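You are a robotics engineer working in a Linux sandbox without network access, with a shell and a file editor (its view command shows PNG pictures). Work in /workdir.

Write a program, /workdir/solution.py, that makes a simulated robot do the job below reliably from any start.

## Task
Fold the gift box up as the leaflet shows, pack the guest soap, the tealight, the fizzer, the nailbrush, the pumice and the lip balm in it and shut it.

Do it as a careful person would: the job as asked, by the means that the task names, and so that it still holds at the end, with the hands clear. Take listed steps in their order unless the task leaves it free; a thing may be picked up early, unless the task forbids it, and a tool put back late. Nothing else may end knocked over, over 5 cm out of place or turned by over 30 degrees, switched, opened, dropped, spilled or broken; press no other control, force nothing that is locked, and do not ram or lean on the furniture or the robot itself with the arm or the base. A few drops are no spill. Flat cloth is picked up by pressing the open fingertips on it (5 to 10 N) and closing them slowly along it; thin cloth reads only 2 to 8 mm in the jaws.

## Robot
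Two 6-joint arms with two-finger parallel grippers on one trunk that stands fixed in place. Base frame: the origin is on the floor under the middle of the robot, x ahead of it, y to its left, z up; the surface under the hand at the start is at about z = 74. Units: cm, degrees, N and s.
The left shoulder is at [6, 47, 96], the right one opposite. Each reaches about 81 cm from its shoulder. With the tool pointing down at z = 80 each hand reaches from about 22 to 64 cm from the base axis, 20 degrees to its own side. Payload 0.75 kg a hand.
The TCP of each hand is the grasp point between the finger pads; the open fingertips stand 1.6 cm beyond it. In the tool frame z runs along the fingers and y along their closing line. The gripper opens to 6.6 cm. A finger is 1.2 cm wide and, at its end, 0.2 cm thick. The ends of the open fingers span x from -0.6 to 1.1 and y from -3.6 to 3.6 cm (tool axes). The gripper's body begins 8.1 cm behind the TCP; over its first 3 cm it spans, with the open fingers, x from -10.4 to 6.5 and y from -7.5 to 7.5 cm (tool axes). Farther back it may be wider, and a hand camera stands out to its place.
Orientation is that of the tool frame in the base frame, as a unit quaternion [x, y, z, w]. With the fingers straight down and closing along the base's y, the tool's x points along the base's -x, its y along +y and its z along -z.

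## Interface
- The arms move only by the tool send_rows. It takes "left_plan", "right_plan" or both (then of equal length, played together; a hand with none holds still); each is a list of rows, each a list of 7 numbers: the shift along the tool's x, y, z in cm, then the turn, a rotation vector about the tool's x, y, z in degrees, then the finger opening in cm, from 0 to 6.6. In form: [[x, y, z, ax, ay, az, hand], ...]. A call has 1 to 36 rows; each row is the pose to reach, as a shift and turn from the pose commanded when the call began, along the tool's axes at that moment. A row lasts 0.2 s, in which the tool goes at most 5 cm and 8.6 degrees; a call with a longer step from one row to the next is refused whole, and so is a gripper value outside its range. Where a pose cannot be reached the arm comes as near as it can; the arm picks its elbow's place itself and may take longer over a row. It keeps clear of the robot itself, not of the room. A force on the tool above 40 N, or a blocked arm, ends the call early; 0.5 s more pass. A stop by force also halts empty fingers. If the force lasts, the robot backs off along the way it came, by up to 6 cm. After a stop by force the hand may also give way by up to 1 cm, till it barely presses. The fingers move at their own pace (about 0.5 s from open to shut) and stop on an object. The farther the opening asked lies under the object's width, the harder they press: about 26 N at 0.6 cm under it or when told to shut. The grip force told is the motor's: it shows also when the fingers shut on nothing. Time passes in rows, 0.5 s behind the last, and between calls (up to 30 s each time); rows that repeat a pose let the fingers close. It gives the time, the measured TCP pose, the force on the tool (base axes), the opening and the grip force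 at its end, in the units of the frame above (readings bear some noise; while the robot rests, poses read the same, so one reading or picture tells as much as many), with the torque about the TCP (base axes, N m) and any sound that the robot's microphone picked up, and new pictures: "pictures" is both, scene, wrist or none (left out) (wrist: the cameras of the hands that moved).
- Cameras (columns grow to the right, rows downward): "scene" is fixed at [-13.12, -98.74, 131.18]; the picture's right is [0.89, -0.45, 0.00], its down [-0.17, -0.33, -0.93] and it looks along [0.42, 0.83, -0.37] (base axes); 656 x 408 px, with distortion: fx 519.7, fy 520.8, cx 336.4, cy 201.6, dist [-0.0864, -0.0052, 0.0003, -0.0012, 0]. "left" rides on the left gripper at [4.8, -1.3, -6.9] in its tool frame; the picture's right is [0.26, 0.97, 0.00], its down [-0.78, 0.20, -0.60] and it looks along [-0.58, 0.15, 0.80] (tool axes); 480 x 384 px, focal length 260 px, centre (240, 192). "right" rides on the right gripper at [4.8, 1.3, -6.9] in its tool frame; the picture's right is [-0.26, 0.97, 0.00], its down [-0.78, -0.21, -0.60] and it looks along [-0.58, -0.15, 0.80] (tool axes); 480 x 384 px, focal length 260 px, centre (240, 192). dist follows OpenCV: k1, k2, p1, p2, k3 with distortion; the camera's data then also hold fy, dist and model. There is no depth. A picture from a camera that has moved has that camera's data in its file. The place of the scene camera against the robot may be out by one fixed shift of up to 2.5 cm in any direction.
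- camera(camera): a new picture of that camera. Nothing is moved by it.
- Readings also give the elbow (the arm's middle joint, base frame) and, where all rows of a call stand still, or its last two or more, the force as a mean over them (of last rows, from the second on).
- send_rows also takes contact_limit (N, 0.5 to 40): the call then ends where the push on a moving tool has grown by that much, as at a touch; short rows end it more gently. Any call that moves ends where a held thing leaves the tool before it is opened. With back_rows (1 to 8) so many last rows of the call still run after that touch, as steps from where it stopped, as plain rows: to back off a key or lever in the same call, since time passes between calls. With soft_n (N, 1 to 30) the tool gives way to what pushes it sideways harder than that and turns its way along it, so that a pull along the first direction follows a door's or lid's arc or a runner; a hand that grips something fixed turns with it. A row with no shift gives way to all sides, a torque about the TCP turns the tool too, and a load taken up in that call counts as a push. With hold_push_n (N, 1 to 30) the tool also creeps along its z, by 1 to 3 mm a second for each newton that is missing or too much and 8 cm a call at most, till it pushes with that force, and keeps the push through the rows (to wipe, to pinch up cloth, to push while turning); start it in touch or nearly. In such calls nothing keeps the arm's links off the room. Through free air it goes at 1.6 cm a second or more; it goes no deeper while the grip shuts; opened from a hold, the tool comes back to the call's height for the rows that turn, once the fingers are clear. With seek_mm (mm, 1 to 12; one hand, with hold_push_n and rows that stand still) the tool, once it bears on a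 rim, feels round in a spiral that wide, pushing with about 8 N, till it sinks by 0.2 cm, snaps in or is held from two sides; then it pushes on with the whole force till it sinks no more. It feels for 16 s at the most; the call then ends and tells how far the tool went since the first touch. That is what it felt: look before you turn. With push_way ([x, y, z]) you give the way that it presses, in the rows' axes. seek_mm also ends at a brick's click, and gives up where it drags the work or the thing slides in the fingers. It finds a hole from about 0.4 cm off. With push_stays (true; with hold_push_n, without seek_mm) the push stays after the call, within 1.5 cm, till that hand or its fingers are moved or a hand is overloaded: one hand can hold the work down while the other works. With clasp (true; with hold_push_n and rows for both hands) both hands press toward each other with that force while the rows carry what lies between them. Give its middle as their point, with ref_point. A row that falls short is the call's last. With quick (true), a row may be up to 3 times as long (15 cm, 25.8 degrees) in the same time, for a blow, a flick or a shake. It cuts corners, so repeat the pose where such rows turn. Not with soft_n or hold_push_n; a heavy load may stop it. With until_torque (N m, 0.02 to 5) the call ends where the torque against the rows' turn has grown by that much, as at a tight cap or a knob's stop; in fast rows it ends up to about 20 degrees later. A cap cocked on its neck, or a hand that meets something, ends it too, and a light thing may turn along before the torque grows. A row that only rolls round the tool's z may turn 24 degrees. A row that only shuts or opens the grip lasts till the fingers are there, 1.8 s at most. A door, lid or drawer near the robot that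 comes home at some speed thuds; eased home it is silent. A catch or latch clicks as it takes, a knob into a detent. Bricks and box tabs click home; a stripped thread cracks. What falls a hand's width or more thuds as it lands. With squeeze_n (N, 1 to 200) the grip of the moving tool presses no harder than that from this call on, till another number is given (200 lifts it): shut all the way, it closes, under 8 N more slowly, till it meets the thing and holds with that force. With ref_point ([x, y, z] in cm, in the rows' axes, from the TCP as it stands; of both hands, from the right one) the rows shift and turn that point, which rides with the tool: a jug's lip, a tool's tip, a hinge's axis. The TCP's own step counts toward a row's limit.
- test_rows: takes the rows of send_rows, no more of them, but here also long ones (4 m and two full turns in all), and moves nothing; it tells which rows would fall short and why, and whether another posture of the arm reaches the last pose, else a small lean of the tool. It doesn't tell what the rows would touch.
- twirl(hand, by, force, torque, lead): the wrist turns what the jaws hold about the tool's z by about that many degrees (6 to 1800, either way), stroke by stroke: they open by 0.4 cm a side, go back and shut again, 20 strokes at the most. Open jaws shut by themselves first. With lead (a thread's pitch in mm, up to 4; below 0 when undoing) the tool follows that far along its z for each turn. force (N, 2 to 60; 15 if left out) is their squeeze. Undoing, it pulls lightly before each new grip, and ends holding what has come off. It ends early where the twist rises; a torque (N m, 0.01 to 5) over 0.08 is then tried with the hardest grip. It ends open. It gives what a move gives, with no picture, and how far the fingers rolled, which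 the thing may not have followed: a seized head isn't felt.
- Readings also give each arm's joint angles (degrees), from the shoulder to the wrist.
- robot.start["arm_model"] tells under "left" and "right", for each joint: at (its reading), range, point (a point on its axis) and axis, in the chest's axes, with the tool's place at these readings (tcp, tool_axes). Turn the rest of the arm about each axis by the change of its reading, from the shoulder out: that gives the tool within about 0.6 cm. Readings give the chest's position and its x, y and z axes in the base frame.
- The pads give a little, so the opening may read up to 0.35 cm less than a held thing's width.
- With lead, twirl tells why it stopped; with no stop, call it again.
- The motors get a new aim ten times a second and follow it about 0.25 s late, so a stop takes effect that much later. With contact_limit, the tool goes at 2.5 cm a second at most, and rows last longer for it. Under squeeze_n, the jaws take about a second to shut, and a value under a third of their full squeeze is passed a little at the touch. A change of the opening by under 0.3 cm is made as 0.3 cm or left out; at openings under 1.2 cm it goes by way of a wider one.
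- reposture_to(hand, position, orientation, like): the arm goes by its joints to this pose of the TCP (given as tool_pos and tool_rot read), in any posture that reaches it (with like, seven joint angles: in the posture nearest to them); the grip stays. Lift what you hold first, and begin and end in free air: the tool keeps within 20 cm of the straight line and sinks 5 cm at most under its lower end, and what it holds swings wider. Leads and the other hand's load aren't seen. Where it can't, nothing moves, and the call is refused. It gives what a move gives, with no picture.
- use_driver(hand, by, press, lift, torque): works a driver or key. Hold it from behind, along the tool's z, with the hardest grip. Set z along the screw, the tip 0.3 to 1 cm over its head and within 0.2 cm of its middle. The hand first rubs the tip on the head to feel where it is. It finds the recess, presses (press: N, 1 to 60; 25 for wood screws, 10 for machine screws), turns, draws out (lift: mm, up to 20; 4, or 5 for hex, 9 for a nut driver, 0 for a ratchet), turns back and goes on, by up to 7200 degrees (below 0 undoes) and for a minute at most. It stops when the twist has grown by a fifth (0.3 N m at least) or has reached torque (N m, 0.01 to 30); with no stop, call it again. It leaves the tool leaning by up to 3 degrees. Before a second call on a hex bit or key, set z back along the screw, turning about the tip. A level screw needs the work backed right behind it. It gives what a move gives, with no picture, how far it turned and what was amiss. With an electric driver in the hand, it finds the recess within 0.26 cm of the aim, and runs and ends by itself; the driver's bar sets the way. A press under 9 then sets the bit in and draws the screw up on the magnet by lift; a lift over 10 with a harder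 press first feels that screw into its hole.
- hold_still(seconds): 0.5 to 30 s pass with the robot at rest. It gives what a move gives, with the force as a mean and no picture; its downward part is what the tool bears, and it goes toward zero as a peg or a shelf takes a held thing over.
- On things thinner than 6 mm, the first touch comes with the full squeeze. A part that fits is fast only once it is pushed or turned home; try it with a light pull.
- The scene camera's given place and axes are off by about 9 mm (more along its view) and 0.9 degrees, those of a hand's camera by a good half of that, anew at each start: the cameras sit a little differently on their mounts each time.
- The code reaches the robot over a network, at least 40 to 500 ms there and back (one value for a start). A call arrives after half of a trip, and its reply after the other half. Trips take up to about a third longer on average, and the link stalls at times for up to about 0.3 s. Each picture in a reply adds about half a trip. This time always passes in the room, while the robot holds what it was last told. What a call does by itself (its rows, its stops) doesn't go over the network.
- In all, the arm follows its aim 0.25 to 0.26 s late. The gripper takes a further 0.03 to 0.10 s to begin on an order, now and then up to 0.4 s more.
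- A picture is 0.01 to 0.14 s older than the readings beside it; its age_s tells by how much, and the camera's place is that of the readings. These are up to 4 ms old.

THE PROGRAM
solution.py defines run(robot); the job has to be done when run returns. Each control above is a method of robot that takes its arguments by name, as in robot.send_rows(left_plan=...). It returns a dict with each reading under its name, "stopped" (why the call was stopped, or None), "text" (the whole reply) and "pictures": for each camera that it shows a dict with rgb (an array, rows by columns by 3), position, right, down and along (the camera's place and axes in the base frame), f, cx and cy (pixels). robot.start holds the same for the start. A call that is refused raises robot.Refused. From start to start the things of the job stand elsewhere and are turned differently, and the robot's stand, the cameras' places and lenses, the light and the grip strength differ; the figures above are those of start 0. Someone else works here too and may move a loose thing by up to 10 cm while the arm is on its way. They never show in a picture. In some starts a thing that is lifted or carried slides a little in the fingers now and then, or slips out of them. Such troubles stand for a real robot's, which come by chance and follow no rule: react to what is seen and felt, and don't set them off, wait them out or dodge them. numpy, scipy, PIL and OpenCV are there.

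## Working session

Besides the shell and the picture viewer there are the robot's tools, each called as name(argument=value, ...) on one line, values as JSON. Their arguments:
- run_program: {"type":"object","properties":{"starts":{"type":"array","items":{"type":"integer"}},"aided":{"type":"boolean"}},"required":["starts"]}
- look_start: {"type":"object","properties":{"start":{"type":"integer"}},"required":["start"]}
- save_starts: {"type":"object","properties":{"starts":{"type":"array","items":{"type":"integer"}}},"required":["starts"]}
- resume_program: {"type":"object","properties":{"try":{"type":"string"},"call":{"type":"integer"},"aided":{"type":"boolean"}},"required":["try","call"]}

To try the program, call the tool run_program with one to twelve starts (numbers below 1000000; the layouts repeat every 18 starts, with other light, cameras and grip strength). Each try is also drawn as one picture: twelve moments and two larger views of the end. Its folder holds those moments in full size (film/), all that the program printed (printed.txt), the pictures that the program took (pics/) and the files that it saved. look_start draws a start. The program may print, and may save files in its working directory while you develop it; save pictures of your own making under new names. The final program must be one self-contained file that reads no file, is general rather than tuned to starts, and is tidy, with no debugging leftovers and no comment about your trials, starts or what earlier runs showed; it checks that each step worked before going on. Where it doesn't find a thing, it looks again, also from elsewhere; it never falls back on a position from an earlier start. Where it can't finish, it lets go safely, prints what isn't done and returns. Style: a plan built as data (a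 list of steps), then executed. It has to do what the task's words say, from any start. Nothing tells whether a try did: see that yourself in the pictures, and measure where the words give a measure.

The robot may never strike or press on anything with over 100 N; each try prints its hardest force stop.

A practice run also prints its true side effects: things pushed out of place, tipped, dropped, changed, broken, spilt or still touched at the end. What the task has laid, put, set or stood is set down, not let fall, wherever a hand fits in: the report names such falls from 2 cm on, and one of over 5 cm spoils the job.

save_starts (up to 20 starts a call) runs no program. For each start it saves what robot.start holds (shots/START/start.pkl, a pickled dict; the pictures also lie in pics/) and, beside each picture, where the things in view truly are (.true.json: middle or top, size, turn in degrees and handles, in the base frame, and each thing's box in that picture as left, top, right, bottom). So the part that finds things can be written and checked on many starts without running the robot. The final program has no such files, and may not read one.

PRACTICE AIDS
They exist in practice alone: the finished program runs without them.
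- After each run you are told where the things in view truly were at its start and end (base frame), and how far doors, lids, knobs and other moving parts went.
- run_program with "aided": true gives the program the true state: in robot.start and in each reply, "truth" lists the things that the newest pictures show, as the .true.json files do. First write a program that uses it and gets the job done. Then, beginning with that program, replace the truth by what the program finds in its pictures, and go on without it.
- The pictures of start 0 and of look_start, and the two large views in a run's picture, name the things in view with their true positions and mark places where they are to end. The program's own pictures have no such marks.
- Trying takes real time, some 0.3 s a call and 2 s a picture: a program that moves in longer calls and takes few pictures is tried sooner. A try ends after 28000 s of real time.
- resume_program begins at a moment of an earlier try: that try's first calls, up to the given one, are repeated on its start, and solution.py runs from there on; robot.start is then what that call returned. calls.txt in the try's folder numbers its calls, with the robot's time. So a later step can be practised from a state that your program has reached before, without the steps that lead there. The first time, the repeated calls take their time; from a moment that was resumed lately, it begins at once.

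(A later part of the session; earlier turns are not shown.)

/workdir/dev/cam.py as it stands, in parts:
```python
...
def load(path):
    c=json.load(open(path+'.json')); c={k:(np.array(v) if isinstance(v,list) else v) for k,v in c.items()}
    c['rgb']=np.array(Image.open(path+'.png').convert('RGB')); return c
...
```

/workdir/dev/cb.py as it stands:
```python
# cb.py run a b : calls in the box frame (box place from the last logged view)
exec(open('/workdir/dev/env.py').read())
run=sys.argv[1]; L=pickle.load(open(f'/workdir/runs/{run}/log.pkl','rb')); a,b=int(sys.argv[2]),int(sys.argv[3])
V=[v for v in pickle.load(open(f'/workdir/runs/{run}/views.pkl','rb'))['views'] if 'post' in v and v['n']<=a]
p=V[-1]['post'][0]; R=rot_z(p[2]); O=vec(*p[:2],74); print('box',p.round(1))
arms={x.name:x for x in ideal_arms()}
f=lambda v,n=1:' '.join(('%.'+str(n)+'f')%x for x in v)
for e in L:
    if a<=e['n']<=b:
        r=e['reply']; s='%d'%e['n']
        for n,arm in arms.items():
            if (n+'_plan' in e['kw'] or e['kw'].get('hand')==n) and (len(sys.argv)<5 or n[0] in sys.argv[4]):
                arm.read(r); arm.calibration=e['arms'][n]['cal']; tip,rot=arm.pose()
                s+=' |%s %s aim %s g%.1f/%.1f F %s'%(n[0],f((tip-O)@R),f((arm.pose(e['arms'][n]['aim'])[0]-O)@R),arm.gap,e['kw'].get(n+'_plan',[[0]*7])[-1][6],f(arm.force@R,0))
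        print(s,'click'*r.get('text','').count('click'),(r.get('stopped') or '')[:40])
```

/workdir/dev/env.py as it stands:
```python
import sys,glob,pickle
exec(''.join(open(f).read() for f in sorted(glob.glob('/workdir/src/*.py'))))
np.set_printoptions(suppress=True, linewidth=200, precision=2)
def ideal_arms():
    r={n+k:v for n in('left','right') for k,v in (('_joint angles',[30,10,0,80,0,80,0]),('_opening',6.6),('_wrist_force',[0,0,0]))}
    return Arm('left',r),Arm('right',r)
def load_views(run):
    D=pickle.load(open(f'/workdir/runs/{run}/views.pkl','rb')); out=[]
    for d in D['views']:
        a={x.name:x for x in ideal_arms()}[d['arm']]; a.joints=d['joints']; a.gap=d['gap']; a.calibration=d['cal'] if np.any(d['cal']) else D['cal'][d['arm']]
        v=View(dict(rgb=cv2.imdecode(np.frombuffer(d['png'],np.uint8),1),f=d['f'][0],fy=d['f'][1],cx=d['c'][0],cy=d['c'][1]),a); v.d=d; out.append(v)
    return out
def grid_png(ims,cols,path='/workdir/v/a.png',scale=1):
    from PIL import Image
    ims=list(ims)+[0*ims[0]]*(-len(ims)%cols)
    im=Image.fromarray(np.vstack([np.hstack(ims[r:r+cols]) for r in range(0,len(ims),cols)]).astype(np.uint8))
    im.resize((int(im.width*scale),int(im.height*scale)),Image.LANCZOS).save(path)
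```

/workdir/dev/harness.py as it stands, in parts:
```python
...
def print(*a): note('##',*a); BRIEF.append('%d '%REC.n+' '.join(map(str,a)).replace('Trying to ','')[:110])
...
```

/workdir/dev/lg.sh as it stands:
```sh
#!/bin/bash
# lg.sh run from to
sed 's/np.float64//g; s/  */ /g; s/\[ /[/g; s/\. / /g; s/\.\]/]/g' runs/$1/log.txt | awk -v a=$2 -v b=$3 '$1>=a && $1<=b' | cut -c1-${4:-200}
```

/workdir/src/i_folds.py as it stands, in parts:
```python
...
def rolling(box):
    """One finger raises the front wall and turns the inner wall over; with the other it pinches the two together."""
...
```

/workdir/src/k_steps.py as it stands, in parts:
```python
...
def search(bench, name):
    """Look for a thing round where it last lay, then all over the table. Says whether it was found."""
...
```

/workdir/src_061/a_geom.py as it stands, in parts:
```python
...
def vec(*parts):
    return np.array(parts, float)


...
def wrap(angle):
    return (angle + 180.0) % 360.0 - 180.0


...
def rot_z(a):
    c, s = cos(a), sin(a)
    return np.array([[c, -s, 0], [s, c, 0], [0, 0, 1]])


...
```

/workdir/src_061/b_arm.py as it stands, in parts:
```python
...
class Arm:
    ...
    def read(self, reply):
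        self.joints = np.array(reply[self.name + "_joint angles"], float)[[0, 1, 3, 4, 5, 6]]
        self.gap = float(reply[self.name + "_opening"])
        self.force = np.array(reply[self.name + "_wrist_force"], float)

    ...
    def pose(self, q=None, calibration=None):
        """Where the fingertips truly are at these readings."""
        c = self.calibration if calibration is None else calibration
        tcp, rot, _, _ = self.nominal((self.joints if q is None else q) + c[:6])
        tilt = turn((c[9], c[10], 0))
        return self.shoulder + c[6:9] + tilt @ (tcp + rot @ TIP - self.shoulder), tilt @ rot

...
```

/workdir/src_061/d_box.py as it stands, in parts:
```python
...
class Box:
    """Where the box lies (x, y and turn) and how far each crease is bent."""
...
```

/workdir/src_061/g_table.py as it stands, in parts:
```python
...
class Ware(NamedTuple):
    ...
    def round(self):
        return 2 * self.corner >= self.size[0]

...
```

```bash
cd /workdir; cat src/e_view.py src/f_track.py
```

```text
# ---------------------------------------------------------------- pictures

GRID_CORNER = vec(-10, -75)
GRID_SIZE = 130, 150


class View:
    """A picture with its camera, and which of its pixels are card and which are robot."""

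    def __init__(self, picture, arm=None):
        self.arm = arm
        self.rgb = np.asarray(picture["rgb"])
        self.focal = vec(picture["f"], picture.get("fy", picture["f"]))
        self.centre = vec(picture["cx"], picture["cy"])
        self.dist = picture.get("dist")
        colour = self.rgb.astype(np.float32)
        self.chroma = (colour[..., 1] + colour[..., 2]) / 2 - colour[..., 0]
        self.value = colour.max(2)
        self.teal = np.clip(2 * self.chroma / (self.value + 8), 0, 1)
        self.card = self.teal > 0.5
        dark = cv2.morphologyEx(((self.value < 78) & ~self.card).astype(np.uint8), cv2.MORPH_OPEN, np.ones((7, 7)))
        if arm is None:
            self.camera = (np.array(picture["position"], float),
                           np.column_stack([picture[k] for k in ("right", "down", "along")]))
        else:
            self.joints = arm.joints.copy()
            self.camera = arm.camera(self.joints)
            parts = np.split(finger_points(arm.gap)[:, :3], 2)
            for side, finger in zip((1, -1), parts):
                finger[:, 1] -= 0.11 * side * finger[:, 2]
            if arm.gap > arm.opening + 2:
                parts.append(vec(*product((-3, 3), (-arm.gap / 2, arm.gap / 2), (-2, 1))))
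            for part in parts:
                hull = cv2.convexHull(np.clip(self.project(part, arm.mount()), -9999, 9999).astype(np.int32))
                cv2.fillConvexPoly(dark, hull, 1)
        self.hidden = (cv2.dilate(dark, np.ones((7, 7))) > 0).astype(np.float32)
        self.evidence = np.where(self.card, np.float32(1), self.hidden - 1)

    @cached_property
    def cuts(self):
        """How much each pixel speaks for a cut edge of card, which shows as a thin brown line with dark flutes."""
        red, _, blue = np.log(cv2.GaussianBlur(self.rgb.astype(np.float32), (0, 0), 0.6) + 10).transpose(2, 0, 1)
        brown = cv2.morphologyEx(red - blue, cv2.MORPH_TOPHAT, np.ones((7, 7))) / 0.3 - 0.3
        fluted = cv2.morphologyEx(red, cv2.MORPH_BLACKHAT, np.ones((7, 7))) / 0.5 - 0.3
        line = np.clip(np.maximum(brown, 0) + np.maximum(fluted, 0), 0, 1) * (red - blue > 0.05)
        return (5 * cv2.GaussianBlur(line, (0, 0), 1) - 0.5 - self.teal) * (1 - self.hidden)

    def project(self, points, camera=None):
        place, axes = camera or self.camera
        local = (points - place) @ axes
        flat = local[..., :2] / np.maximum(local[..., 2:], 1e-2)
        if self.dist is not None:
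            r2 = np.minimum(np.sum(flat ** 2, -1, keepdims=True), 1.5)
            flat = flat * (1 + self.dist[0] * r2 + self.dist[1] * r2 ** 2)
        return self.centre + self.focal * flat

    def rays(self, pixels, camera=None):
        flat = (pixels - self.centre) / self.focal
        return np.concatenate([flat, np.ones(flat.shape[:-1] + (1,))], -1) @ (camera or self.camera)[1].T

    def lookup(self, image, pixels, outside=0.0):
        return map_coordinates(np.asarray(image, np.float32), [pixels[..., 1] - 0.5, pixels[..., 0] - 0.5],
                               order=1, cval=outside)

    def fitness(self, point):
        """How well the picture shows what lies round a point: in full, from near and from above."""
        pixels = self.project(point + vec(*product((-2.5, 0, 2.5), (-2.5, 0, 2.5), (1,))))
        way = self.camera[0] - point
        return np.mean(self.lookup(self.hidden, pixels, 1.0) < 0.1) ** 3 * way[2] ** 2 / np.linalg.norm(way) ** 3

    def across(self, points, outward, along, camera=None):
        """The pixels of edge points and the picture's directions square to the edge and out of it."""
        pixels = self.project(points, camera)
        tangent = self.project(points + 0.02 * along, camera) - pixels
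        normal = np.column_stack([tangent[:, 1], -tangent[:, 0]])
        normal /= np.linalg.norm(normal, axis=1, keepdims=True) + 1e-9
        side = np.sum(normal * (self.project(points + 0.02 * outward, camera) - pixels), 1)
        return pixels, normal * np.where(side < 0, -1, 1)[:, None]

    def card_edges(self, pixels, normals, window):
        """Where the card ends along each normal, nearest to the pixel: which were found, and their offsets."""
        steps = np.arange(-window - 3, window + 3.01, 0.5)
        ray = pixels[:, None] + normals[:, None] * steps[None, :, None]
        card = self.lookup(self.card, ray) >= 0.5
        free = self.lookup(self.hidden, ray, 1.0) < 0.1
        edge = card[:, 6:-7] & ~card[:, 7:-6] & card[:, :-13] & ~card[:, 12:-1] & free[:, 12:-1] & free[:, 7:-6]
        nearest = np.where(edge, np.abs(steps[6:-7]), 1e3).argmin(1)
        profile = np.take_along_axis(self.lookup(self.chroma, ray), nearest[:, None] + np.arange(13), 1)
        share = np.clip(profile / np.maximum(profile[:, :2].mean(1, keepdims=True), 1), 0, 1)
        return edge.any(1), steps[nearest] - 0.25 + 0.5 * share.sum(1)

    def card_map(self):
        """The table from above, a cell a centimetre: 1 where the view shows card, -1 where it shows none."""
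        x, y = np.meshgrid(*(np.arange(n) for n in GRID_SIZE), indexing="ij")
        pixels = self.project(np.dstack([x + GRID_CORNER[0], y + GRID_CORNER[1], np.full(x.shape, TABLE)]))
        return self.lookup(self.evidence, pixels)


def match_box(evidence, box, eye, shift, spin):
    """The place, within a shift and a spin of its own, where the box as seen from an eye best covers a card map."""
    best = -np.inf, None
    for angle in box.place[2] + np.arange(-spin, spin + 0.1, 3):
        mask = np.zeros((65, 65), np.uint8)
        turned = box.at((*box.place[:2], angle))
        for name in PANELS:
            sight = turned.corners(name) - eye
            shadow = eye + sight * (TABLE - eye[2]) / np.minimum(sight[:, 2:], -1)
            cells = (shadow[:, :2] - box.place[:2] + 32)[:, ::-1]
            cv2.fillConvexPoly(mask, np.round(cells * 16).astype(np.int32), 255, cv2.LINE_AA, 4)
        score = cv2.matchTemplate(evidence, cv2.erode(mask, np.ones((2, 2))) / np.float32(255), cv2.TM_CCORR)
        x, y = np.meshgrid(*(np.arange(n) + 31.5 + c for n, c in zip(score.shape, GRID_CORNER)), indexing="ij")
        away = np.hypot(x - box.place[0], y - box.place[1]) / shift
        score = np.where(away > 1, -np.inf, score - 4 * away ** 2 - 4 * ((angle - box.place[2]) / spin) ** 2)
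        k = np.unravel_index(score.argmax(), score.shape)
        if score[k] > best[0]:
            best = score[k], vec(x[k], y[k], wrap(angle))
    return best[1]


LOOKS = np.array([leaning(azimuth, lean, roll) for lean in (8, 22, 36, 50) for azimuth in range(0, 360, 30)
                  for roll in range(-180, 180, 20)])


def in_sight(places, axes, targets):
    """Which targets a hand's camera at each of some poses sees past its open fingers."""
    local = (targets - places[:, None]) @ axes
    u, v = np.moveaxis(local[..., :2] / np.maximum(local[..., 2:], 1e-2), -1, 0)
    return (np.abs(u) < 0.85) & (v > -0.68) & (v < np.where(np.abs(u) < 0.25, 0.6, -0.28))


def vantages(arm, other, targets, blocks, ranges):
    """Free postures from which an arm's camera looks down at some targets, its places, and the targets it sees."""
    place, axes = arm.mount()
    sight = np.concatenate([LOOKS @ axes @ unit((0, v, 1)) for v in (-0.45, 0.0)])
    steep = sight[:, 2] < -0.8
    rots = np.concatenate([np.concatenate([LOOKS, LOOKS])[steep]] * len(ranges))
    eyes = np.concatenate([targets.mean(0) - sight[steep] * reach for reach in ranges])
    tips = eyes - rots @ place
    q, margin = arm.reach(tips, rots)
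    fit = np.flatnonzero((margin > 8) & (np.abs(q[:, 3]) < 80))
    if len(fit):
        fit = fit[np.min([*room(tips[fit], rots[fit], WIDE_OPEN, blocks),
                          apart(tips[fit], rots[fit], WIDE_OPEN, other) - 1], 0) > 3]
    seen = in_sight(eyes[fit], rots[fit] @ axes, targets)
    ways = targets - eyes[fit, None]
    balls = hand_balls(other.opening)
    for middle, radius in zip(placed(balls, *other.pose()), balls[:, 3]):
        offset = (middle - eyes[fit])[:, None]
        share = np.clip(np.sum(offset * ways, -1) / np.sum(ways ** 2, -1), 0, 1)
        seen &= np.linalg.norm(offset - share[..., None] * ways, axis=-1) > radius + 0.5
    return q[fit], eyes[fit], seen


# ---------------------------------------------------------------- following the box in pictures

def is_cut(name, a, b):
    """Whether a panel's edge between two corners is a cut and no crease."""
    creases = [other.crease for other in PANELS.values() if other.parent == name] + [PANELS[name].crease]
    return not any(np.linalg.norm(np.cross(c - a, unit(b - a))) < 0.01 and np.linalg.norm(c - (a + b) / 2) < 1
                   for c in creases)


def edge_samples():
    """Points on the edges of both faces of each panel, the ways out and along there, the panel's number, and
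    whether the edge is a cut."""
    samples = [(a + (b - a) * t + face * UP, normal, unit(b - a), (k, is_cut(name, a, b), 0))
               for k, (name, panel) in enumerate(PANELS.items()) for a, b, normal in panel.edges()
               for count in [int(np.linalg.norm(b - a) / 0.6)] for t in (np.arange(count) + 0.5) / max(count, 1)
               for face in (CARD / 2, -CARD / 2)]
    points, outward, along, kind = np.array(samples).transpose(1, 0, 2)
    return points, outward, along, kind[:, 0].astype(int), kind[:, 1] > 0


def panel_planes():
    """Nine planes round each panel: their normals, a point on each, and whether it is a cut edge."""
    planes = []
    for name, panel in PANELS.items():
        own = [(normal, a, is_cut(name, a, b)) for a, b, normal in panel.edges()]
        own += [(face * UP, panel.crease + face * UP * CARD / 2, False) for face in (1, -1)]
        planes.append(own + own[-1:] * (9 - len(own)))
    return [np.array([[plane[k] for plane in own] for own in planes]) for k in range(3)]


EDGE_POINTS, EDGE_OUTWARD, EDGE_ALONG, EDGE_OWNER, EDGE_CUT = edge_samples()
PLANE_NORMALS, PLANE_POINTS, PLANE_CUT = panel_planes()
STATES = [[rolled(wall, fold) for wall in range(0, 71, 5) for fold in range(0, 131, 10)] + [rolled(89, 179)],
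          [{"back wall": wall, "lid": lid} for wall in range(0, 91, 3) for lid in range(-4, 97, 4)],
          *([{name: angle} for angle in range(-60 if "ear" in name else 0, 125, 2)]
            for name in PANELS if name.endswith(("side", "ear", "wing", "flap")))]


def edges_of(names):
    return np.flatnonzero(np.isin(EDGE_OWNER, [list(PANELS).index(name) for name in names]))


def edge_points(box, chosen):
    """Some edge samples in the base frame, and their panels' turns."""
    shifts, rots = (np.array(part)[EDGE_OWNER[chosen]] for part in zip(*map(box.carry, PANELS)))
    return shifts + np.einsum("nij,nj->ni", rots, EDGE_POINTS[chosen]), rots


def shoot(box, eye, rays):
    """How many of its lengths each ray goes till it meets the box, and whether it meets a printed face."""
    shifts, rots = map(np.array, zip(*map(box.carry, PANELS)))
    normals = np.einsum("pij,pkj->kpi", rots, PLANE_NORMALS)
    ahead = np.sum(normals * (shifts + np.einsum("pij,pkj->kpi", rots, PLANE_POINTS) - eye), -1)
    rate = normals @ rays.T
    meet = ahead[..., None] / np.where(np.abs(rate) < 1e-9, 1e-9, rate)
    entering = np.where(rate < 0, meet, -np.inf)
    enter = entering.max(0)
    depth = np.where((enter < np.where(rate < 0, np.inf, meet).min(0)) & (enter > 0), enter, np.inf)
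    first = depth.argmin(0)
    plane = entering[:, first, np.arange(len(rays))].argmax(0)
    return depth.min(0), np.isfinite(depth.min(0)) & ~PLANE_CUT[first, plane]


def outline(view, box, chosen, camera):
    """Those edge samples at which the picture should show a printed face end: numbers, pixels and ways out."""
    points, rots = edge_points(box, chosen)
    outward, along = (np.einsum("nij,nj->ni", rots, ways[chosen]) for ways in (EDGE_OUTWARD, EDGE_ALONG))
    pixels, normals = view.across(points, outward, along, camera)
    keep = np.all([view.lookup(view.hidden, pixels + k * normals, 1.0) < 0.1 for k in (-3, 3)], 0)
    keep[keep] = shoot(box, camera[0], points[keep] - camera[0])[0] > 0.995
    chosen, pixels, normals = chosen[keep], pixels[keep], normals[keep]
    inner, outer = (shoot(box, camera[0], view.rays(pixels + k * normals, camera))[1] for k in (-0.7, 0.7))
    keep = inner != outer
    return chosen[keep], pixels[keep], (normals * np.where(inner, 1, -1)[:, None])[keep]


def face_ends(view, pixels, normals, window):
    """How sharply a printed face ends near each pixel, and how far along the normal."""
    steps = np.arange(-window - 1.5, window + 1.51, 0.5)
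    ray = pixels[:, None] + normals[:, None] * steps[None, :, None]
    level = np.mean([view.lookup(view.teal, ray + k * (normals[:, None, ::-1] * (1, -1))) for k in (-2, 0, 2)], 0)
    fall = (level[:, :-4] - level[:, 4:]) * (view.lookup(view.hidden, ray[:, 2:-2], 1.0) < 0.1)
    peak = 1 + (np.minimum(fall, 0.45) + 0.05 * fall - 0.15 * np.abs(steps[2:-2]) / window)[:, 1:-1].argmax(1)
    near = np.clip(peak[:, None] + np.arange(-3, 4), 0, fall.shape[1] - 1)
    weight = np.maximum(np.take_along_axis(fall, near, 1), 1e-3) ** 2
    return np.sqrt(weight.max(1)), np.sum(weight * steps[2 + near], 1) / weight.sum(1)


def agreement(view, box, shown, moving):
    """How well a picture bears out the area that some panels cover and the cut edges of the moving ones, in pixels."""
    mask = np.zeros(view.card.shape, np.uint8)
    for name in shown:
        corners = np.clip(view.project(box.corners(name)) - 0.5, -2000, 2000)
        cv2.fillConvexPoly(mask, np.round(corners * 8).astype(np.int32), 1, cv2.LINE_8, 3)
    chosen = edges_of(moving)[::2]
    chosen = chosen[EDGE_CUT[chosen]]
    points, rots = edge_points(box, chosen)
    points, sight = points - rots[:, :, 2] * CARD / 2, view.camera[0] - points
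    facing = np.einsum("nij,nj,ni->n", rots, EDGE_OUTWARD[chosen], sight) / np.linalg.norm(sight, axis=1) ** 3
    areas = 0.6 * CARD * view.focal[0] ** 2 * np.maximum(facing, 0)
    areas *= shoot(box, view.camera[0], points - view.camera[0])[0] > 0.995
    return np.sum(view.evidence[mask > 0]) + areas @ view.lookup(view.cuts, view.project(points))


def scan(view, box, doubts, states):
    """Of some states of a few creases, the one within their doubts that a picture bears out best by far, or none."""
    creases = list(states[0])
    lost = {name for crease, doubt in doubts.items() if doubt > 12 and crease not in creases for name in family(crease)}
    shown = [name for name in PANELS if name not in lost]
    moving = [name for name in family(creases[0]) if name not in lost]
    states = [state for state in states if all(abs(state[name] - box.angles[name]) <= doubts[name] + 2 for name in creases)]
    if not (moving and states):
        return {}
    boxes = [box.bent(state) for state in states]
    scores = np.array([agreement(view, bent, shown, moving) for bent in boxes])
    ends = np.array([[bent.on(name, PANELS[name].length) for name in creases] for bent in boxes])
    rivals = np.linalg.norm(ends - ends[scores.argmax()], axis=-1).max(1) > 1.1 * len(creases)
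    return states[scores.argmax()] if scores.max() > scores[rivals].max(initial=-np.inf) + 30 else {}


def refine(view, box, doubts, shift, windows):
    """Fit the place and the creases that are in doubt by a few degrees to a picture.
    Gives the box, the doubts that are left and the share of its outline that fits."""
    lost = {name for crease, doubt in doubts.items() if doubt > 12 for name in family(crease)}
    free = [name for name, doubt in doubts.items() if doubt > 0 and name not in lost]
    chosen = edges_of([name for name in PANELS if name not in lost])
    pivot = box.point(0, 0)

    def state(x):
        tilt = turn((x[4], x[5], 0))
        return (Box(x[:3], box.angles | dict(zip(free, x[6:]))),
                (pivot + tilt @ (view.camera[0] - pivot) + x[3] * UP, tilt @ view.camera[1]))

    x = mean = vec(*box.place, 0, 0, 0, *(box.angles[name] for name in free))
    spread = vec(shift, shift, 3 * shift, 0.2, 0.5, 0.5, *(doubts[name] for name in free))
    for window in windows:
        seen, pixels, normals = outline(view, state(x)[0], chosen, state(x)[1])
        sharp, offset = face_ends(view, pixels, normals, window)
        found = sharp > 0.25
        if found.sum() < 12:
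            return box, doubts, 0.0
        target = (pixels + normals * offset[:, None])[found]

        def miss(values):
            now, camera = state(values)
            return np.sum((view.project(edge_points(now, seen[found])[0], camera) - target) * normals[found], 1)

        x, covariance = solve(miss, x, mean, spread, 2.5, max(window / 4, 1), 2)
    left = dict(zip(free, np.sqrt(np.diag(covariance))[6:]))
    return state(x)[0], doubts | left, np.sum(np.abs(miss(x)) < 1.3) / max(len(seen), 30)


def track(view, box, doubts, shift):
    """Fit the box to a picture, from a place that may be out by a shift and creases that are in doubt.
    Gives the box, the doubts that are left and the share of its outline that fits."""
    box, doubts = refine(view, box, doubts, shift, (18, 12, 7, 4))[0], dict(doubts)
    for states in STATES:
        if max(doubts[name] for name in states[0]) > 12:
            angles = scan(view, box, doubts, states)
            box, doubts = box.bent(angles), doubts | dict.fromkeys(angles, 4.5)
    return refine(view, box, doubts, shift, (8, 5, 3, 3))
```

```bash
cd /workdir; python dev/cb.py 061_start44 143 151; python dev/cb.py 061_start44 173 178 l;  python dev/cb.py 061_start43 136 147 l; python dev/cb.py 061_start48 140 152 r
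```

```text
box [ 40.2   0.6 181.1]
143 |l 0.0 -18.8 6.4 aim 0.1 -18.8 6.5 g0.0/0.0 F -0 0 4  
144 |l 0.0 -11.1 6.8 aim 0.5 -10.6 7.0 g4.5/4.5 F 5 -7 3 |r 0.2 3.0 0.5 aim 2.1 4.0 -2.8 g0.0/0.0 F 2 5 28  
145 |l 0.3 -7.4 6.4 aim 1.3 -6.5 6.8 g4.4/4.4 F 5 -10 4 |r 0.2 3.0 0.6 aim 2.4 3.6 -2.7 g0.0/0.0 F 2 6 27  
146 |l 0.3 -6.4 5.4 aim 1.1 -5.9 5.4 g5.1/5.1 F 5 -9 7 |r 0.2 3.0 0.6 aim 2.2 3.8 -2.8 g0.0/0.0 F -2 4 26  
147 |l 0.3 -6.0 4.3 aim 0.8 -5.9 4.1 g5.4/5.4 F 6 -9 7 |r 0.1 3.0 0.6 aim 2.0 4.1 -2.8 g0.0/0.0 F 2 4 28  
148 |l -0.0 -5.6 4.2 aim 0.4 -6.1 3.1 g5.0/5.0 F 9 -11 14 |r 0.1 3.1 0.6 aim 1.7 4.4 -2.9 g0.0/0.0 F 5 5 25  
149 |l 0.0 -5.5 4.3 aim 1.2 -4.9 2.8 g4.2/4.1 F 12 -21 21 |r 0.0 3.1 0.6 aim 2.3 3.7 -2.8 g0.0/0.0 F 3 8 28  
150 |l 0.1 -5.6 4.4 aim 1.2 -4.7 2.1 g4.1/4.0 F -4 7 3  stopped in row 3 (left hand): the force 
151 |l 0.2 -8.7 8.0 aim 0.0 -8.6 8.4 g6.6/6.6 F -8 10 -3  
box [ 41.3   4.7 169.6]
173 |l 0.3 -10.4 7.2 aim 0.5 -10.3 7.0 g4.5/4.5 F -2 -0 -6  
174 |l 0.1 -7.6 6.9 aim 0.1 -7.5 7.1 g4.5/4.4 F 6 -4 3  
175 |l -0.3 -6.5 6.8 aim 0.1 -6.5 6.1 g5.1/5.1 F 8 -6 14  
176 |l -0.2 -5.4 6.8 aim 0.2 -5.9 4.9 g5.3/5.4 F 16 -11 24  
177 |l -0.6 -5.4 6.5 aim 0.3 -5.8 3.5 g5.1/5.0 F -2 -0 2  stopped in row 4 (left hand): the force 
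178 |l 1.3 -8.0 11.3 aim 1.0 -8.1 11.6 g6.6/6.6 F -9 4 -5  
box [ 43.6  -1.9 180.7]
136  
137  
138 |l 0.0 -18.7 6.2 aim -0.0 -18.6 6.5 g0.0/0.0 F -2 0 4  
139 |l -0.4 -11.2 7.0 aim 0.2 -10.5 7.1 g4.5/4.5 F 5 -7 4  
140 |l 0.5 -7.1 6.5 aim 1.2 -6.3 6.8 g4.4/4.4 F 6 -10 5  
141 |l 0.4 -6.2 5.4 aim 0.9 -5.8 5.4 g5.0/5.1 F 6 -9 8  
142 |l 0.3 -5.8 4.5 aim 0.5 -5.9 4.0 g5.3/5.4 F 8 -10 6  
143 |l 0.0 -5.6 4.0 aim 0.0 -6.1 2.9 g5.0/5.0 F 10 -10 9  
144 |l 0.0 -5.6 3.2 aim 1.1 -4.7 2.7 g4.1/4.1 F 8 -15 7  
145 |l 0.0 -5.5 2.8 aim 1.0 -4.5 2.1 g4.2/4.0 F 11 -19 9  
146 |l -0.2 -5.8 2.2 aim 0.9 -4.7 1.2 g3.7/3.6 F 2 -5 15  
147 |l -0.3 -6.0 0.5 aim 0.9 -5.3 -0.5 g3.3/3.3 F -1 4 1  stopped in row 5 (left hand): the held t
box [40.6 -3.3 -0.3]
140  
141 |r -0.0 -18.9 6.3 aim 0.2 -18.8 6.5 g0.0/0.0 F 2 1 3  
142 |r 0.0 -11.4 6.8 aim -0.2 -10.9 7.0 g4.4/4.5 F -8 -7 2  
143 |r -0.3 -7.9 6.5 aim -1.0 -6.7 6.8 g4.4/4.4 F -8 -12 3  
144 |r -0.2 -6.8 5.5 aim -0.9 -6.1 5.5 g5.1/5.1 F -7 -10 6  
145 |r -0.2 -6.4 4.4 aim -0.5 -6.1 4.1 g5.4/5.4 F -8 -9 7  
146 |r 0.1 -6.1 3.8 aim -0.2 -6.3 3.1 g5.1/5.0 F -9 -9 8  
147 |r -0.1 -5.9 3.1 aim -1.0 -5.1 2.8 g4.2/4.1 F -7 -12 7  
148 |r -0.0 -5.9 2.6 aim -0.9 -5.0 2.1 g4.1/4.0 F -11 -16 8  
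149 |r 0.1 -6.2 1.4 aim -0.8 -5.1 1.2 g3.6/3.6 F -3 -4 -1  stopped in row 3 (right hand): the held 
150 |r 0.1 -6.1 1.4 aim -0.8 -5.1 1.2 g3.7/3.6 F -7 -14 7  
151 |r 0.1 -6.2 0.5 aim -0.8 -5.7 -0.4 g3.6/3.3 F -3 -3 -1  stopped in row 4 (right hand): the held 
152 |r 0.1 -6.2 0.5 aim -0.8 -5.7 -0.4 g3.6/3.3 F -10 -16 15  
```

```bash
cd /workdir; cat > dev/fr2.py <<'EOF'
# fr2.py runs: tip y,z in the fold phase of the front roll
exec(open('/workdir/dev/env.py').read())
import re,os
st=rolling(Box((0,0,0))); print('nominal',' '.join('%.1f,%.1f'%tuple(st.pose(t,st.turns[12])[0][1:]-(0,74)) for t in st.touches[6:15]))
for run in sys.argv[1:]:
    L=pickle.load(open(f'/workdir/runs/{run}/log.pkl','rb')); txt=open(f'/workdir/runs/{run}/log.txt').read()
    a=int(re.search(r'(\d+) \d+ == step 4',txt).group(1))
    Vs=pickle.load(open(f'/workdir/runs/{run}/views.pkl','rb'))['views']
    def op(e): return [(x,e['kw'][x+'_plan'][-1][6]) for x in('left','right') if x+'_plan' in e['kw']]
    i,n=[(i,x) for i,e in enumerate(L) if a<e['n'] for x,o in op(e) if abs(o-4.5)<1e-6][0]
    v=[v for v in Vs if 'post' in v and v['n']<=L[i]['n']][-1]; p=v['post'][0]; R=rot_z(p[2]); O=vec(*p[:2],74)
    arm={x.name:x for x in ideal_arms()}[n]; s=''; last=None
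    for e in L[i:i+10]:
        r=e['reply']
        if r.get('stopped') and 'left the' in r['stopped']: continue
        arm.read(r); arm.calibration=e['arms'][n]['cal']; tip,rot=arm.pose(); t=(tip-O)@R
        s+=' %.1f,%.1f'%(t[1],t[2])
    T=v['truth']; print(run[-2:],n[0],s,'|',' '.join('%.0f'%T[k]['now'] for k in('left side','right side','left front ear','right front ear')),'err',(wrap(p-vec(*T['gift box']['centre'][:2],T['gift box']['yaw'])-v['off'])@R).round(1))
EOF
python dev/fr2.py $(cd runs; ls -d 061*)
```

```text
nominal -11.3,6.8 -7.5,7.1 -6.5,6.0 -6.0,5.0 -5.6,4.1 -5.5,3.5 -5.5,2.5 -5.8,1.4 -5.9,0.3
33 l  -11.0,7.0 -7.5,6.4 -6.4,5.5 -6.0,4.4 -5.7,4.0 -5.5,3.3 -5.6,2.7 -6.1,1.4 | 86 86 82 87 err [-0.  -0.2  0. ]
34 l  -11.1,6.9 -7.4,6.5 -6.4,5.5 -6.0,4.5 -5.6,3.8 -5.8,3.0 -5.6,2.6 -5.9,1.3 | 85 90 82 88 err [-0.2 -0.1  1. ]
35 r  -10.8,7.1 -6.9,6.6 -6.1,5.6 -5.8,4.5 -5.7,3.9 -5.7,2.9 -5.7,2.5 -6.0,1.3 | 82 89 84 81 err [0.  0.1 0.1]
37 r  -10.9,7.2 -7.2,6.7 -6.3,5.7 -6.0,4.5 -5.8,3.6 -5.5,3.1 -5.6,2.7 -5.7,1.4 | 86 89 87 85 err [-0.2 -0.2  0.2]
39 l  -11.0,7.0 -7.5,6.4 -6.5,5.5 -6.0,4.5 -5.8,3.8 -5.8,3.0 -5.8,2.6 -6.0,1.4 | 86 90 82 89 err [-0.1  0.1  0.3]
40 l  -11.1,7.0 -7.3,6.6 -6.4,5.5 -6.0,4.5 -5.7,3.7 -5.7,3.0 -5.8,2.5 -6.0,1.6 | 86 90 82 88 err [0.1 0.1 0.2]
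42 l  -11.1,7.0 -7.5,6.6 -6.5,5.5 -6.0,4.4 -5.9,3.5 -5.4,3.3 -5.3,2.9 -5.6,1.6 -5.8,0.6 | 90 90 86 87 err [ 0.2 -0.3 -0.6]
43 l  -11.1,7.0 -7.1,6.5 -6.2,5.4 -5.8,4.5 -5.5,4.0 -5.6,3.2 -5.5,2.8 -5.7,2.2 -6.0,0.5 | 85 92 92 90 err [-0.1 -0.1 -0.1]
44 l  -11.1,6.8 -7.4,6.4 -6.4,5.4 -6.0,4.3 -5.6,4.2 -5.5,4.3 -5.6,4.4 -8.7,8.0 -8.7,8.0 -8.9,8.0 | 85 85 88 88 err [-0.2  0.  -0.3]
45 r  -10.9,7.0 -7.4,6.6 -6.4,5.7 -5.9,4.6 -5.8,3.8 -5.5,3.1 -5.5,2.7 -5.7,1.9 -6.0,0.5 -6.1,0.5 | 91 87 87 81 err [-0.1 -0.  -0. ]
47 l  -11.1,7.1 -7.6,6.6 -6.5,5.6 -6.1,4.6 -5.9,3.7 -5.6,3.1 -5.6,2.7 -5.8,2.0 -6.1,0.6 -6.4,0.6 | 87 86 87 88 err [ 0.1 -0.  -0.1]
48 r  -11.1,6.8 -7.6,6.5 -6.4,5.5 -6.0,4.4 -5.8,3.8 -5.6,3.1 -5.6,2.6 -5.7,1.4 | 86 88 87 81 err [ 0.1 -0.1  0.3]
```

```bash
cd /workdir; dev/lg.sh 061_start45 340 380 200; python dev/cb.py 061_start45 360 375; grep -h '##' runs/061_start{34,39,40,42,43,47}/log.txt | cut -c1-170
```

```text
341 959 gap 3.56 of 3.5
345 970 sight #92 guest soap True [44.33 37.6 35 ] [43.9 37.3 35.8] [(0.9), (7.8)]
348 978 gap 3.45 of 3.5
350 986 glance l #93 [(0.67)] err [0.2 0.1 0.3] | BAD WT 90/81 IW 89/98
351 990 gap 3.43 of 3.5
354 995 glance l #94 [(0.96)] err [0.1 -0 0.3] | BAD WT 90/81 IW 89/98
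354 995 == step 12 pack the tealight
354 995 shift [40.1 -11.9 -14.8] -> [38.5 2.5 -10 ]
356 1002 glance r #96 [(0.53)] err [-0.1 -0 -0.2] | FW=90 BAD WT 90/81 IW 89/98
363 1018 glance r* #97 [(0.91)] err [0 0.1 -0.8] | BAD WT 90/81 IW 89/98 RFE 83/90
365 1023 ## Trying to pack the tealight: the left hand finds no free way.
366 1026 glance r* #98 [(0.81)] err [0.2 0.2 -0.5] | BAD WT 90/81 IW 89/98 RFE 83/90
368 1030 ## Trying to pack the tealight: the left hand finds no free way.
369 1033 glance r* #99 [(0.82)] err [0.1 0.2 -0.5] | BAD WT 90/81 IW 89/98 RFE 82/90
371 1037 ## Trying to pack the tealight: the left hand finds no free way.
372 1040 glance r* #100 [(0.83)] err [0.1 0.3 -0.5] | BAD WT 90/81 IW 89/98 RFE 82/90
374 1044 ## Trying to pack the tealight: the left hand finds no free way.
box [ 39.9 -11.9 -15.3]
360 |r -14.3 12.6 2.7 aim -14.4 12.6 2.7 g0.2/0.0 F -3 -12 2  
361 |r -14.3 12.5 2.7 aim -14.4 12.6 2.7 g3.0/3.0 F -1 -1 -0  
362 |r -14.3 12.7 8.3 aim -14.4 12.6 8.3 g3.0/3.0 F 0 1 -6  
363 |r -8.4 -2.1 25.0 aim -8.4 -2.1 24.9 g6.6/6.6 F 4 5 -3  
364 |r 6.1 -18.5 34.1 aim 6.0 -18.4 34.1 g6.6/6.6 F 1 1 -5  
365 |r 6.1 -18.5 34.2 aim 6.0 -18.4 34.1 g6.6/6.6 F -0 1 -6  
366 |r -16.6 0.7 23.9 aim -16.4 0.7 24.1 g6.6/6.6 F 0 -1 4  
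367 |r 5.9 -18.4 34.3 aim 6.0 -18.3 34.1 g6.6/6.6 F 1 1 -5  
368 |r 5.9 -18.4 34.4 aim 6.0 -18.3 34.1 g6.6/6.6 F -0 1 -5  
369 |r -16.7 0.9 23.8 aim -16.3 0.9 24.1 g6.6/6.6 F -0 -0 3  
370 |r 6.0 -18.4 34.3 aim 6.0 -18.3 34.1 g6.6/6.6 F 0 1 -4  
371 |r 6.0 -18.4 34.4 aim 6.0 -18.3 34.1 g6.6/6.6 F 1 1 -4  
372 |r -16.8 0.8 24.1 aim -16.4 0.8 24.1 g6.6/6.6 F -0 -0 4  
373 |r 6.0 -18.5 34.4 aim 6.0 -18.3 34.1 g6.6/6.6 F 1 2 -4  
374 |r 6.1 -18.6 34.5 aim 6.0 -18.3 34.1 g6.6/6.6 F -0 0 -4  
201 560 ## Trying to fold the far wing of the lid: stopped in row 3 (left hand): the force on the tool passed its limit at 40 N (the readings are from after the stop); th
210 581 ## Trying to fold the far wing of the lid: stopped in row 12 (left hand): the force on the tool passed its limit at 40 N (the readings are from after the stop); t
221 609 ## Trying to fold the far wing of the lid: stopped in row 3 (left hand): the force on the tool passed its limit at 41 N (the readings are from after the stop); th
55 138 ## Trying to fold up the near side: stopped in row 1 (right hand): the force on the tool passed its limit at 40 N (the readings are from after the stop); the comma
363 964 ## Trying to pack the nailbrush: the nailbrush is not in the fingers.
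283 742 ## Trying to fold the near wing of the lid: the right wing stays flat.
386 1018 ## Trying to pack the pumice: the pumice is not in the fingers.
```

```bash
cd /workdir; cat dev/dry.py | head -80; cat src/g_table.py | head -60
```

```text
# dry run of the plan on an ideal robot with the true layouts; perception is replaced by expectation
import os
os.environ['OMP_NUM_THREADS']=os.environ['OPENBLAS_NUM_THREADS']='1'
exec(open('/workdir/dev/env.py').read())
import io,contextlib,traceback,time
from multiprocessing import Pool
LAY=pickle.load(open('/workdir/dev/layouts.pkl','rb')); TAB=pickle.load(open('/workdir/dev/tables.pkl','rb'))
class Fake:
    class Refused(Exception): pass
    def __init__(s): s.hands=None; s.rows=0; s.pics=0; s.start=s.reply(); s.item=0
    def reply(s,**k):
        r={'stopped':None,'text':'heard: click, click','time':s.rows*0.2,'pictures':{}}
        for i,n in enumerate(('left','right')):
            a=s.hands.arms[i] if s.hands else None
            r[n+'_joint angles']=np.insert(a.aim if a else vec(30,10,80,0,80,0),2,0); r[n+'_opening']=max(a.opening,s.item) if a else 6.6; r[n+'_wrist_force']=[0,0,0]
        return r
    def send_rows(s,**k):
        s.rows+=len(k.get('left_plan') or k['right_plan'])+4
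        return s.reply()
    def __getattr__(s,k): return s.reply
CW=carry_ware
def one(k):
    t0=time.time(); f=Fake(); hands=Hands(f); f.hands=hands; b=Bench(hands); T=LAY[k]; g=T['gift box']; out=[]
    b.box=Box((*g['centre'][:2],g['yaw'])); b.edge,lf=TAB[k]; ax=lf[1]@rot_y(30); b.leaflet=((lf[0]-10*lf[1][:,0])*(1,1,0)+74*UP+ax@(9,0,16),ax,vec(9.3,21.6,17))
    b.wares={n:vec(*T[n]['centre'][:2],0 if WARES[n].round else T[n]['yaw']) if n in T else vec(50,-42,10) for n in WARES}
    def view(arm): f.pics+=1
    hands.view=view
    def glance(arm,search=False):
        f.pics+=1; a=b.box.angles; new={}
        for n,d in b.doubts.items():
            if d>0 and a[n]>60: new[n]=70 if n=='flap' and a[n]<80 else max(a[n],96) if 'wing' in n else max(a[n],89)
            if d>0 and 0<a[n]<12 and n not in('lid',): new[n]=12 if n!='front wall' else 8
            if n=='flap' and d>50: new[n]=70
        if b.doubts['wall top']>50: new|=rolled(89,179)
        if b.doubts['back wall']>20: new['back wall']=a['back wall']
        b.box=b.box.bent(new); b.doubts={n:min(d,2.0) for n,d in b.doubts.items()}; return True
    b.glance=glance
    b.miss=lambda *a:np.zeros(3)
    globals()['sight_ware']=lambda *a:True; globals()['covered']=lambda *a:1
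    cw=CW
    def carry(bench,h):
        f.item=h.width
        if not h.boxed: out.append('fetch%s %.2f'%(h.skew,share_haul(bench,bench.box,h)[0]))
        return cw(bench,h)
    globals()['carry_ware']=carry
    sh=b.shift
    def shift(p): out.append('->(%.0f,%.0f,%.0f)'%(p[0],p[1],p[2]%360)); sh(p)
    b.shift=shift
    st=b.settle
    def settle(w,l): st(w,l); out.append('%.2f'%w(b.box))
    b.settle=settle
    buf=io.StringIO()
    try:
        with contextlib.redirect_stdout(buf):
            for s in make_plan(b.box):
                n=s.arguments[0]; out.append('|'+(''.join(w[0] for w in n.split()) if isinstance(n,str) else s.what.split()[0]))
                f.item=WARES[n].size[1] if s.action is pack else 0
                if n=='guest soap' and not os.environ.get('ALL'): out[:]=[]
                if not attempt(b,s,1):
                    out.append('FAIL '+buf.getvalue().strip().split(': ',1)[-1][-70:]); buf.truncate(0); buf.seek(0)
                    if s.action is not pack: break
    except Exception: out.append(traceback.format_exc()[-600:])
    return '%d (%.0f,%.0f,%.0f) e%.0f %s  T%.0f P%d cpu%.0f'%(k,*g['centre'][:2],g['yaw']%360,b.edge,' '.join(out).replace(' |','|'),f.rows*0.2,f.pics,time.time()-t0)
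if __name__=='__main__':
    with Pool(2) as p:
        for r in p.imap(one,[int(a) for a in sys.argv[1:]] or range(18)): print(r,flush=True)


# ---------------------------------------------------------------- the table and the things on it

class Ware(NamedTuple):
    """A thing to pack: its size, the radius of its corners, the height of its straight sides, and how its
    middle looks against the table (redder, bluer, lighter, rougher)."""
    size: tuple
    corner: float
    sides: float
    looks: tuple

    @property
    def round(self):
        return 2 * self.corner >= self.size[0]

    def rim(self):
        """Points round it, seen from above, and the way out at each."""
        out = np.array([(cos(a), sin(a), 0) for a in np.arange(5, 360, 10.0)])
        core = vec(*self.size[:2], 0) / 2 - (self.corner, self.corner, 0)
        points = np.sign(out) * core + self.corner * out
        if self.round:
            return points, out
        flat = [(way * (core + self.corner) + t * core * (1 - np.abs(way)), way) for t in np.linspace(-0.9, 0.9, 7)
                for way in (vec(1, 0, 0), vec(-1, 0, 0), vec(0, 1, 0), vec(0, -1, 0))]
        return np.concatenate([np.array(flat).transpose(1, 0, 2), [points[4::9], out[4::9]]], 1)

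    def block(self, place):
        return vec(*place[:2], TABLE + self.size[2] / 2), rot_z(place[2]), vec(*self.size) / 2


WARES = {"guest soap": Ware((5.2, 3.5, 1.8), 0.6, 1.6, (0.03, 0.2, -0.03, 0.06)),
         "tealight": Ware((3.8, 3.8, 1.6), 1.9, 1.6, (0.07, -0.72, -0.01, 0.03)),
         "fizzer": Ware((4.0, 4.0, 1.8), 2.0, 1.7, (0.27, 0.21, -0.22, 0.02)),
         "nailbrush": Ware((5.4, 2.8, 1.9), 0.4, 0.8, (0.0, 0.0, -0.3, 0.13)),
         "pumice": Ware((5.0, 3.2, 1.8), 0.6, 1.6, (-0.01, 0.05, -0.28, 0.03)),
         "lip balm": Ware((4.0, 4.0, 1.8), 2.0, 1.7, (0.02, 0.1, -0.07, 0.09))}
CELL = 0.4


def traits(view):
    """How red, how blue, how light and how rough each pixel is."""
    red, green, blue = np.log(cv2.GaussianBlur(view.rgb.astype(np.float32), (0, 0), 0.7) + 6).transpose(2, 0, 1)
    rough = cv2.GaussianBlur((green - cv2.GaussianBlur(green, (0, 0), 2)) ** 2, (0, 0), 1.5)
    return red - green, blue - green, green, np.sqrt(np.maximum(rough, 0))


def disc_mean(image, known, inner, outer):
    """The mean of the known cells in a ring round each cell."""
    steps = np.arange(-12, 13) * CELL
    radius = np.hypot(*np.meshgrid(steps, steps))
    ring = ((radius >= inner) & (radius < outer)).astype(np.float32)
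    return cv2.filter2D(image * known, -1, ring) / np.maximum(cv2.filter2D(1.0 * known, -1, ring), 0.4 * ring.sum())


class Chart:
    """The table from above at some height, as views show it: each cell's traits against those of the bare table."""

    def __init__(self, views, height, edge):
        self.x, self.y = np.meshgrid(np.arange(14, 92, CELL), np.arange(-66, 66, CELL), indexing="ij")
```

```bash
cd /workdir; dev/lg.sh 061_start39 190 240 190; python dev/cb.py 061_start39 195 202; echo; dev/lg.sh 061_start40 40 60 190;  python dev/cb.py 061_start40 47 56
```

```text
190 533 glance l #54 [(0.93)] err [0.1 -0 0.4] | RBE=90 BAD WT 90/80 IW 89/99 LFE 82/90
197 548 glance l* #55 [(0.65)] err [0.4 -0 0.7] | BAD WT 90/80 IW 89/99 LFE 82/90
198 552 glance l #56 [(1.0)] err [0.1 -0.3 0.9] | 
201 560 !! stopped in row 3 (left hand): the force on the tool passed its limit at 40 N (the readings []
201 560 ## Trying to fold the far wing of the lid: stopped in row 3 (left hand): the force on the tool passed its limit at 40 N (the readings are from after the stop); the commanded pose is 
207 571 glance l* #57 [(0.7)] err [-0 0 1.1] | BAD WT 90/80 IW 89/99 LFE 84/90
208 575 glance l #58 [(0.98)] err [-0 -0.1 1 ] | 
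210 581 !! stopped in row 12 (left hand): the force on the tool passed its limit at 40 N (the reading []
210 581 ## Trying to fold the far wing of the lid: stopped in row 12 (left hand): the force on the tool passed its limit at 40 N (the readings are from after the stop); the commanded pose is
214 591 glance l* #59 [(0.7)] err [-0.1 0 0.3] | BAD WT 90/80 IW 89/99 LFE 84/90
215 595 glance l #60 [(1.0)] err [-0.1 -0.2 0.2] | 
219 605 glance r #61 [(0.97)] err [0.2 -0 -0.2] | 
219 605 prepared right q [30 37 90 40 44 105] hold [65 56 74 -7 29 -150]
220 608 miss [0.01 0.12 0.24] F [5 7 17]
221 609 !! stopped in row 3 (left hand): the force on the tool passed its limit at 41 N (the readings []
221 609 ## Trying to fold the far wing of the lid: stopped in row 3 (left hand): the force on the tool passed its limit at 41 N (the readings are from after the stop); the commanded pose is 
228 625 glance l* #62 [(0.89)] err [0 0 0.1] | BAD WT 90/80 IW 89/99 LFE 84/90
229 629 glance l #63 [(1.0)] err [0.5 -0.3 -0.1] | RBE=89
232 638 glance r #64 [(0.99)] err [0.1 -0.1 -0.2] | 
232 638 prepared right q [34 40 78 19 56 126] hold [68 57 76 -41 26 -22]
233 641 miss [0.13 0.12 0.2 ] F [7 6 17]
234 644 miss [0.06 -0.19 0.04] F [-7 4 -2]
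235 649 miss [3.03 -1.88 -0.22] F [-11 -10 -5]
236 652 glance r #65 [(0.99)] LW=2~4 err [0 -0 -0.1] | 
237 655 miss [0.16 0.06 0.08] F [6 6 13]
238 658 miss [-0.04 -0.23 -0.05] F [-11 2 -4]
239 663 miss [0.07 -0.24 0.29] F [-20 -5 -2]
box [ 40.7   0.6 180.3]
195 |l 10.0 -8.5 2.6 aim 9.7 -8.5 2.7 g3.0/3.0 F -1 2 1  
196 |l 9.7 -8.6 8.2 aim 9.7 -8.5 8.3 g3.0/3.0 F -0 -0 -6  
197 |l 6.4 -20.6 25.6 aim 6.5 -20.4 25.5 g6.6/6.6 F -2 -1 -6  
198 |l 8.1 12.4 9.8 aim 7.9 12.4 9.6 g6.6/6.6 F 6 -14 2  
199 |l 6.7 9.5 1.2 aim 6.9 9.8 1.3 g0.0/0.0 F 4 -10 5  
200 |l 6.6 9.7 1.0 aim 8.0 7.5 -4.2 g0.0/0.0 F 8 -17 34  
201 |r -0.5 30.0 32.3 aim -6.6 13.1 6.6 g6.6/6.6 F 0 0 -4  stopped in row 3 (left hand): the force 
202 |l 4.2 10.7 4.4 aim 4.1 11.1 5.1 g0.0/0.0 F 0 -0 -6  

40 116 miss [-0.46 0.15 0.4 ] F [15 7 3]
41 117 miss [-0.63 0.3 0.25] F [14 6 4]
42 118 miss [-0.58 0.33 0.08] F [13 7 5]
43 119 miss [-0.1 0.35 0.41] F [15 12 14]
44 120 miss [0.08 0.34 0.96] F [20 20 25]
45 121 miss [-0.2 0.38 0.29] F [9 6 21]
47 127 glance r* #25 [(0.96)] RS=82~2 RFE=-36~2 RBE=-36~2 err [0.2 -0.1 0.4] | RBE=-36 RS=84
50 133 miss [-0.36 0.34 0.11] F [11 11 3]
51 134 miss [-0.15 0.19 -0.1 ] F [13 8 3]
52 135 miss [-0.26 0.37 -0.2 ] F [13 9 4]
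53 136 miss [0.07 0.41 0.01] F [16 12 12]
54 137 miss [0.35 0.38 0.73] F [20 23 26]
55 138 !! stopped in row 1 (right hand): the force on the tool passed its limit at 40 N (the reading []
55 138 ## Trying to fold up the near side: stopped in row 1 (right hand): the force on the tool passed its limit at 40 N (the readings are from after the stop); the commanded pose is now the
box [  44.5   -0.4 -175. ]
47 |r 11.7 5.5 14.0 aim 11.6 5.7 13.9 g6.6/6.6 F -0 2 -4  
48 |r 7.8 0.2 9.6 aim 8.2 -0.1 9.8 g6.6/6.6 F 8 10 1  
49 |l -5.9 -0.1 0.7 aim -2.5 -1.0 -4.6 g0.0/0.0 F 1 -5 29 |r 5.6 0.7 3.8 aim 5.1 1.0 4.0 g6.6/6.6 F 11 9 2  
50 |l -6.0 -0.1 0.7 aim -3.4 -1.6 -4.4 g0.0/0.0 F -6 3 27 |r 5.7 0.3 3.8 aim 5.6 0.2 3.7 g6.6/6.6 F 11 11 3  
51 |l -5.9 -0.1 0.6 aim -2.8 -1.3 -4.5 g0.0/0.0 F -5 1 26 |r 4.8 0.1 3.4 aim 3.9 0.8 3.5 g6.6/6.6 F 13 8 3  
52 |l -5.9 -0.1 0.6 aim -2.5 -1.0 -4.5 g0.0/0.0 F -1 -5 28 |r 3.7 0.3 2.8 aim 2.6 1.3 2.6 g6.6/6.6 F 13 9 4  
53 |l -5.9 -0.0 0.6 aim -2.7 -1.2 -4.5 g0.0/0.0 F -9 5 27 |r 3.2 0.4 2.2 aim 2.3 1.4 1.1 g6.6/6.6 F 16 12 12  
54 |l -6.0 -0.1 0.6 aim -3.4 -1.6 -4.4 g0.0/0.0 F -3 1 25 |r 3.0 0.3 1.8 aim 2.8 0.8 -0.4 g6.6/6.6 F 20 23 26  
55 |r 3.1 0.3 2.0 aim 2.9 1.1 -0.8 g6.6/6.6 F 3 3 4  stopped in row 1 (right hand): the force
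56 |r 1.3 -0.2 5.1 aim 0.2 0.2 6.0 g6.5/6.6 F 18 13 0  
```

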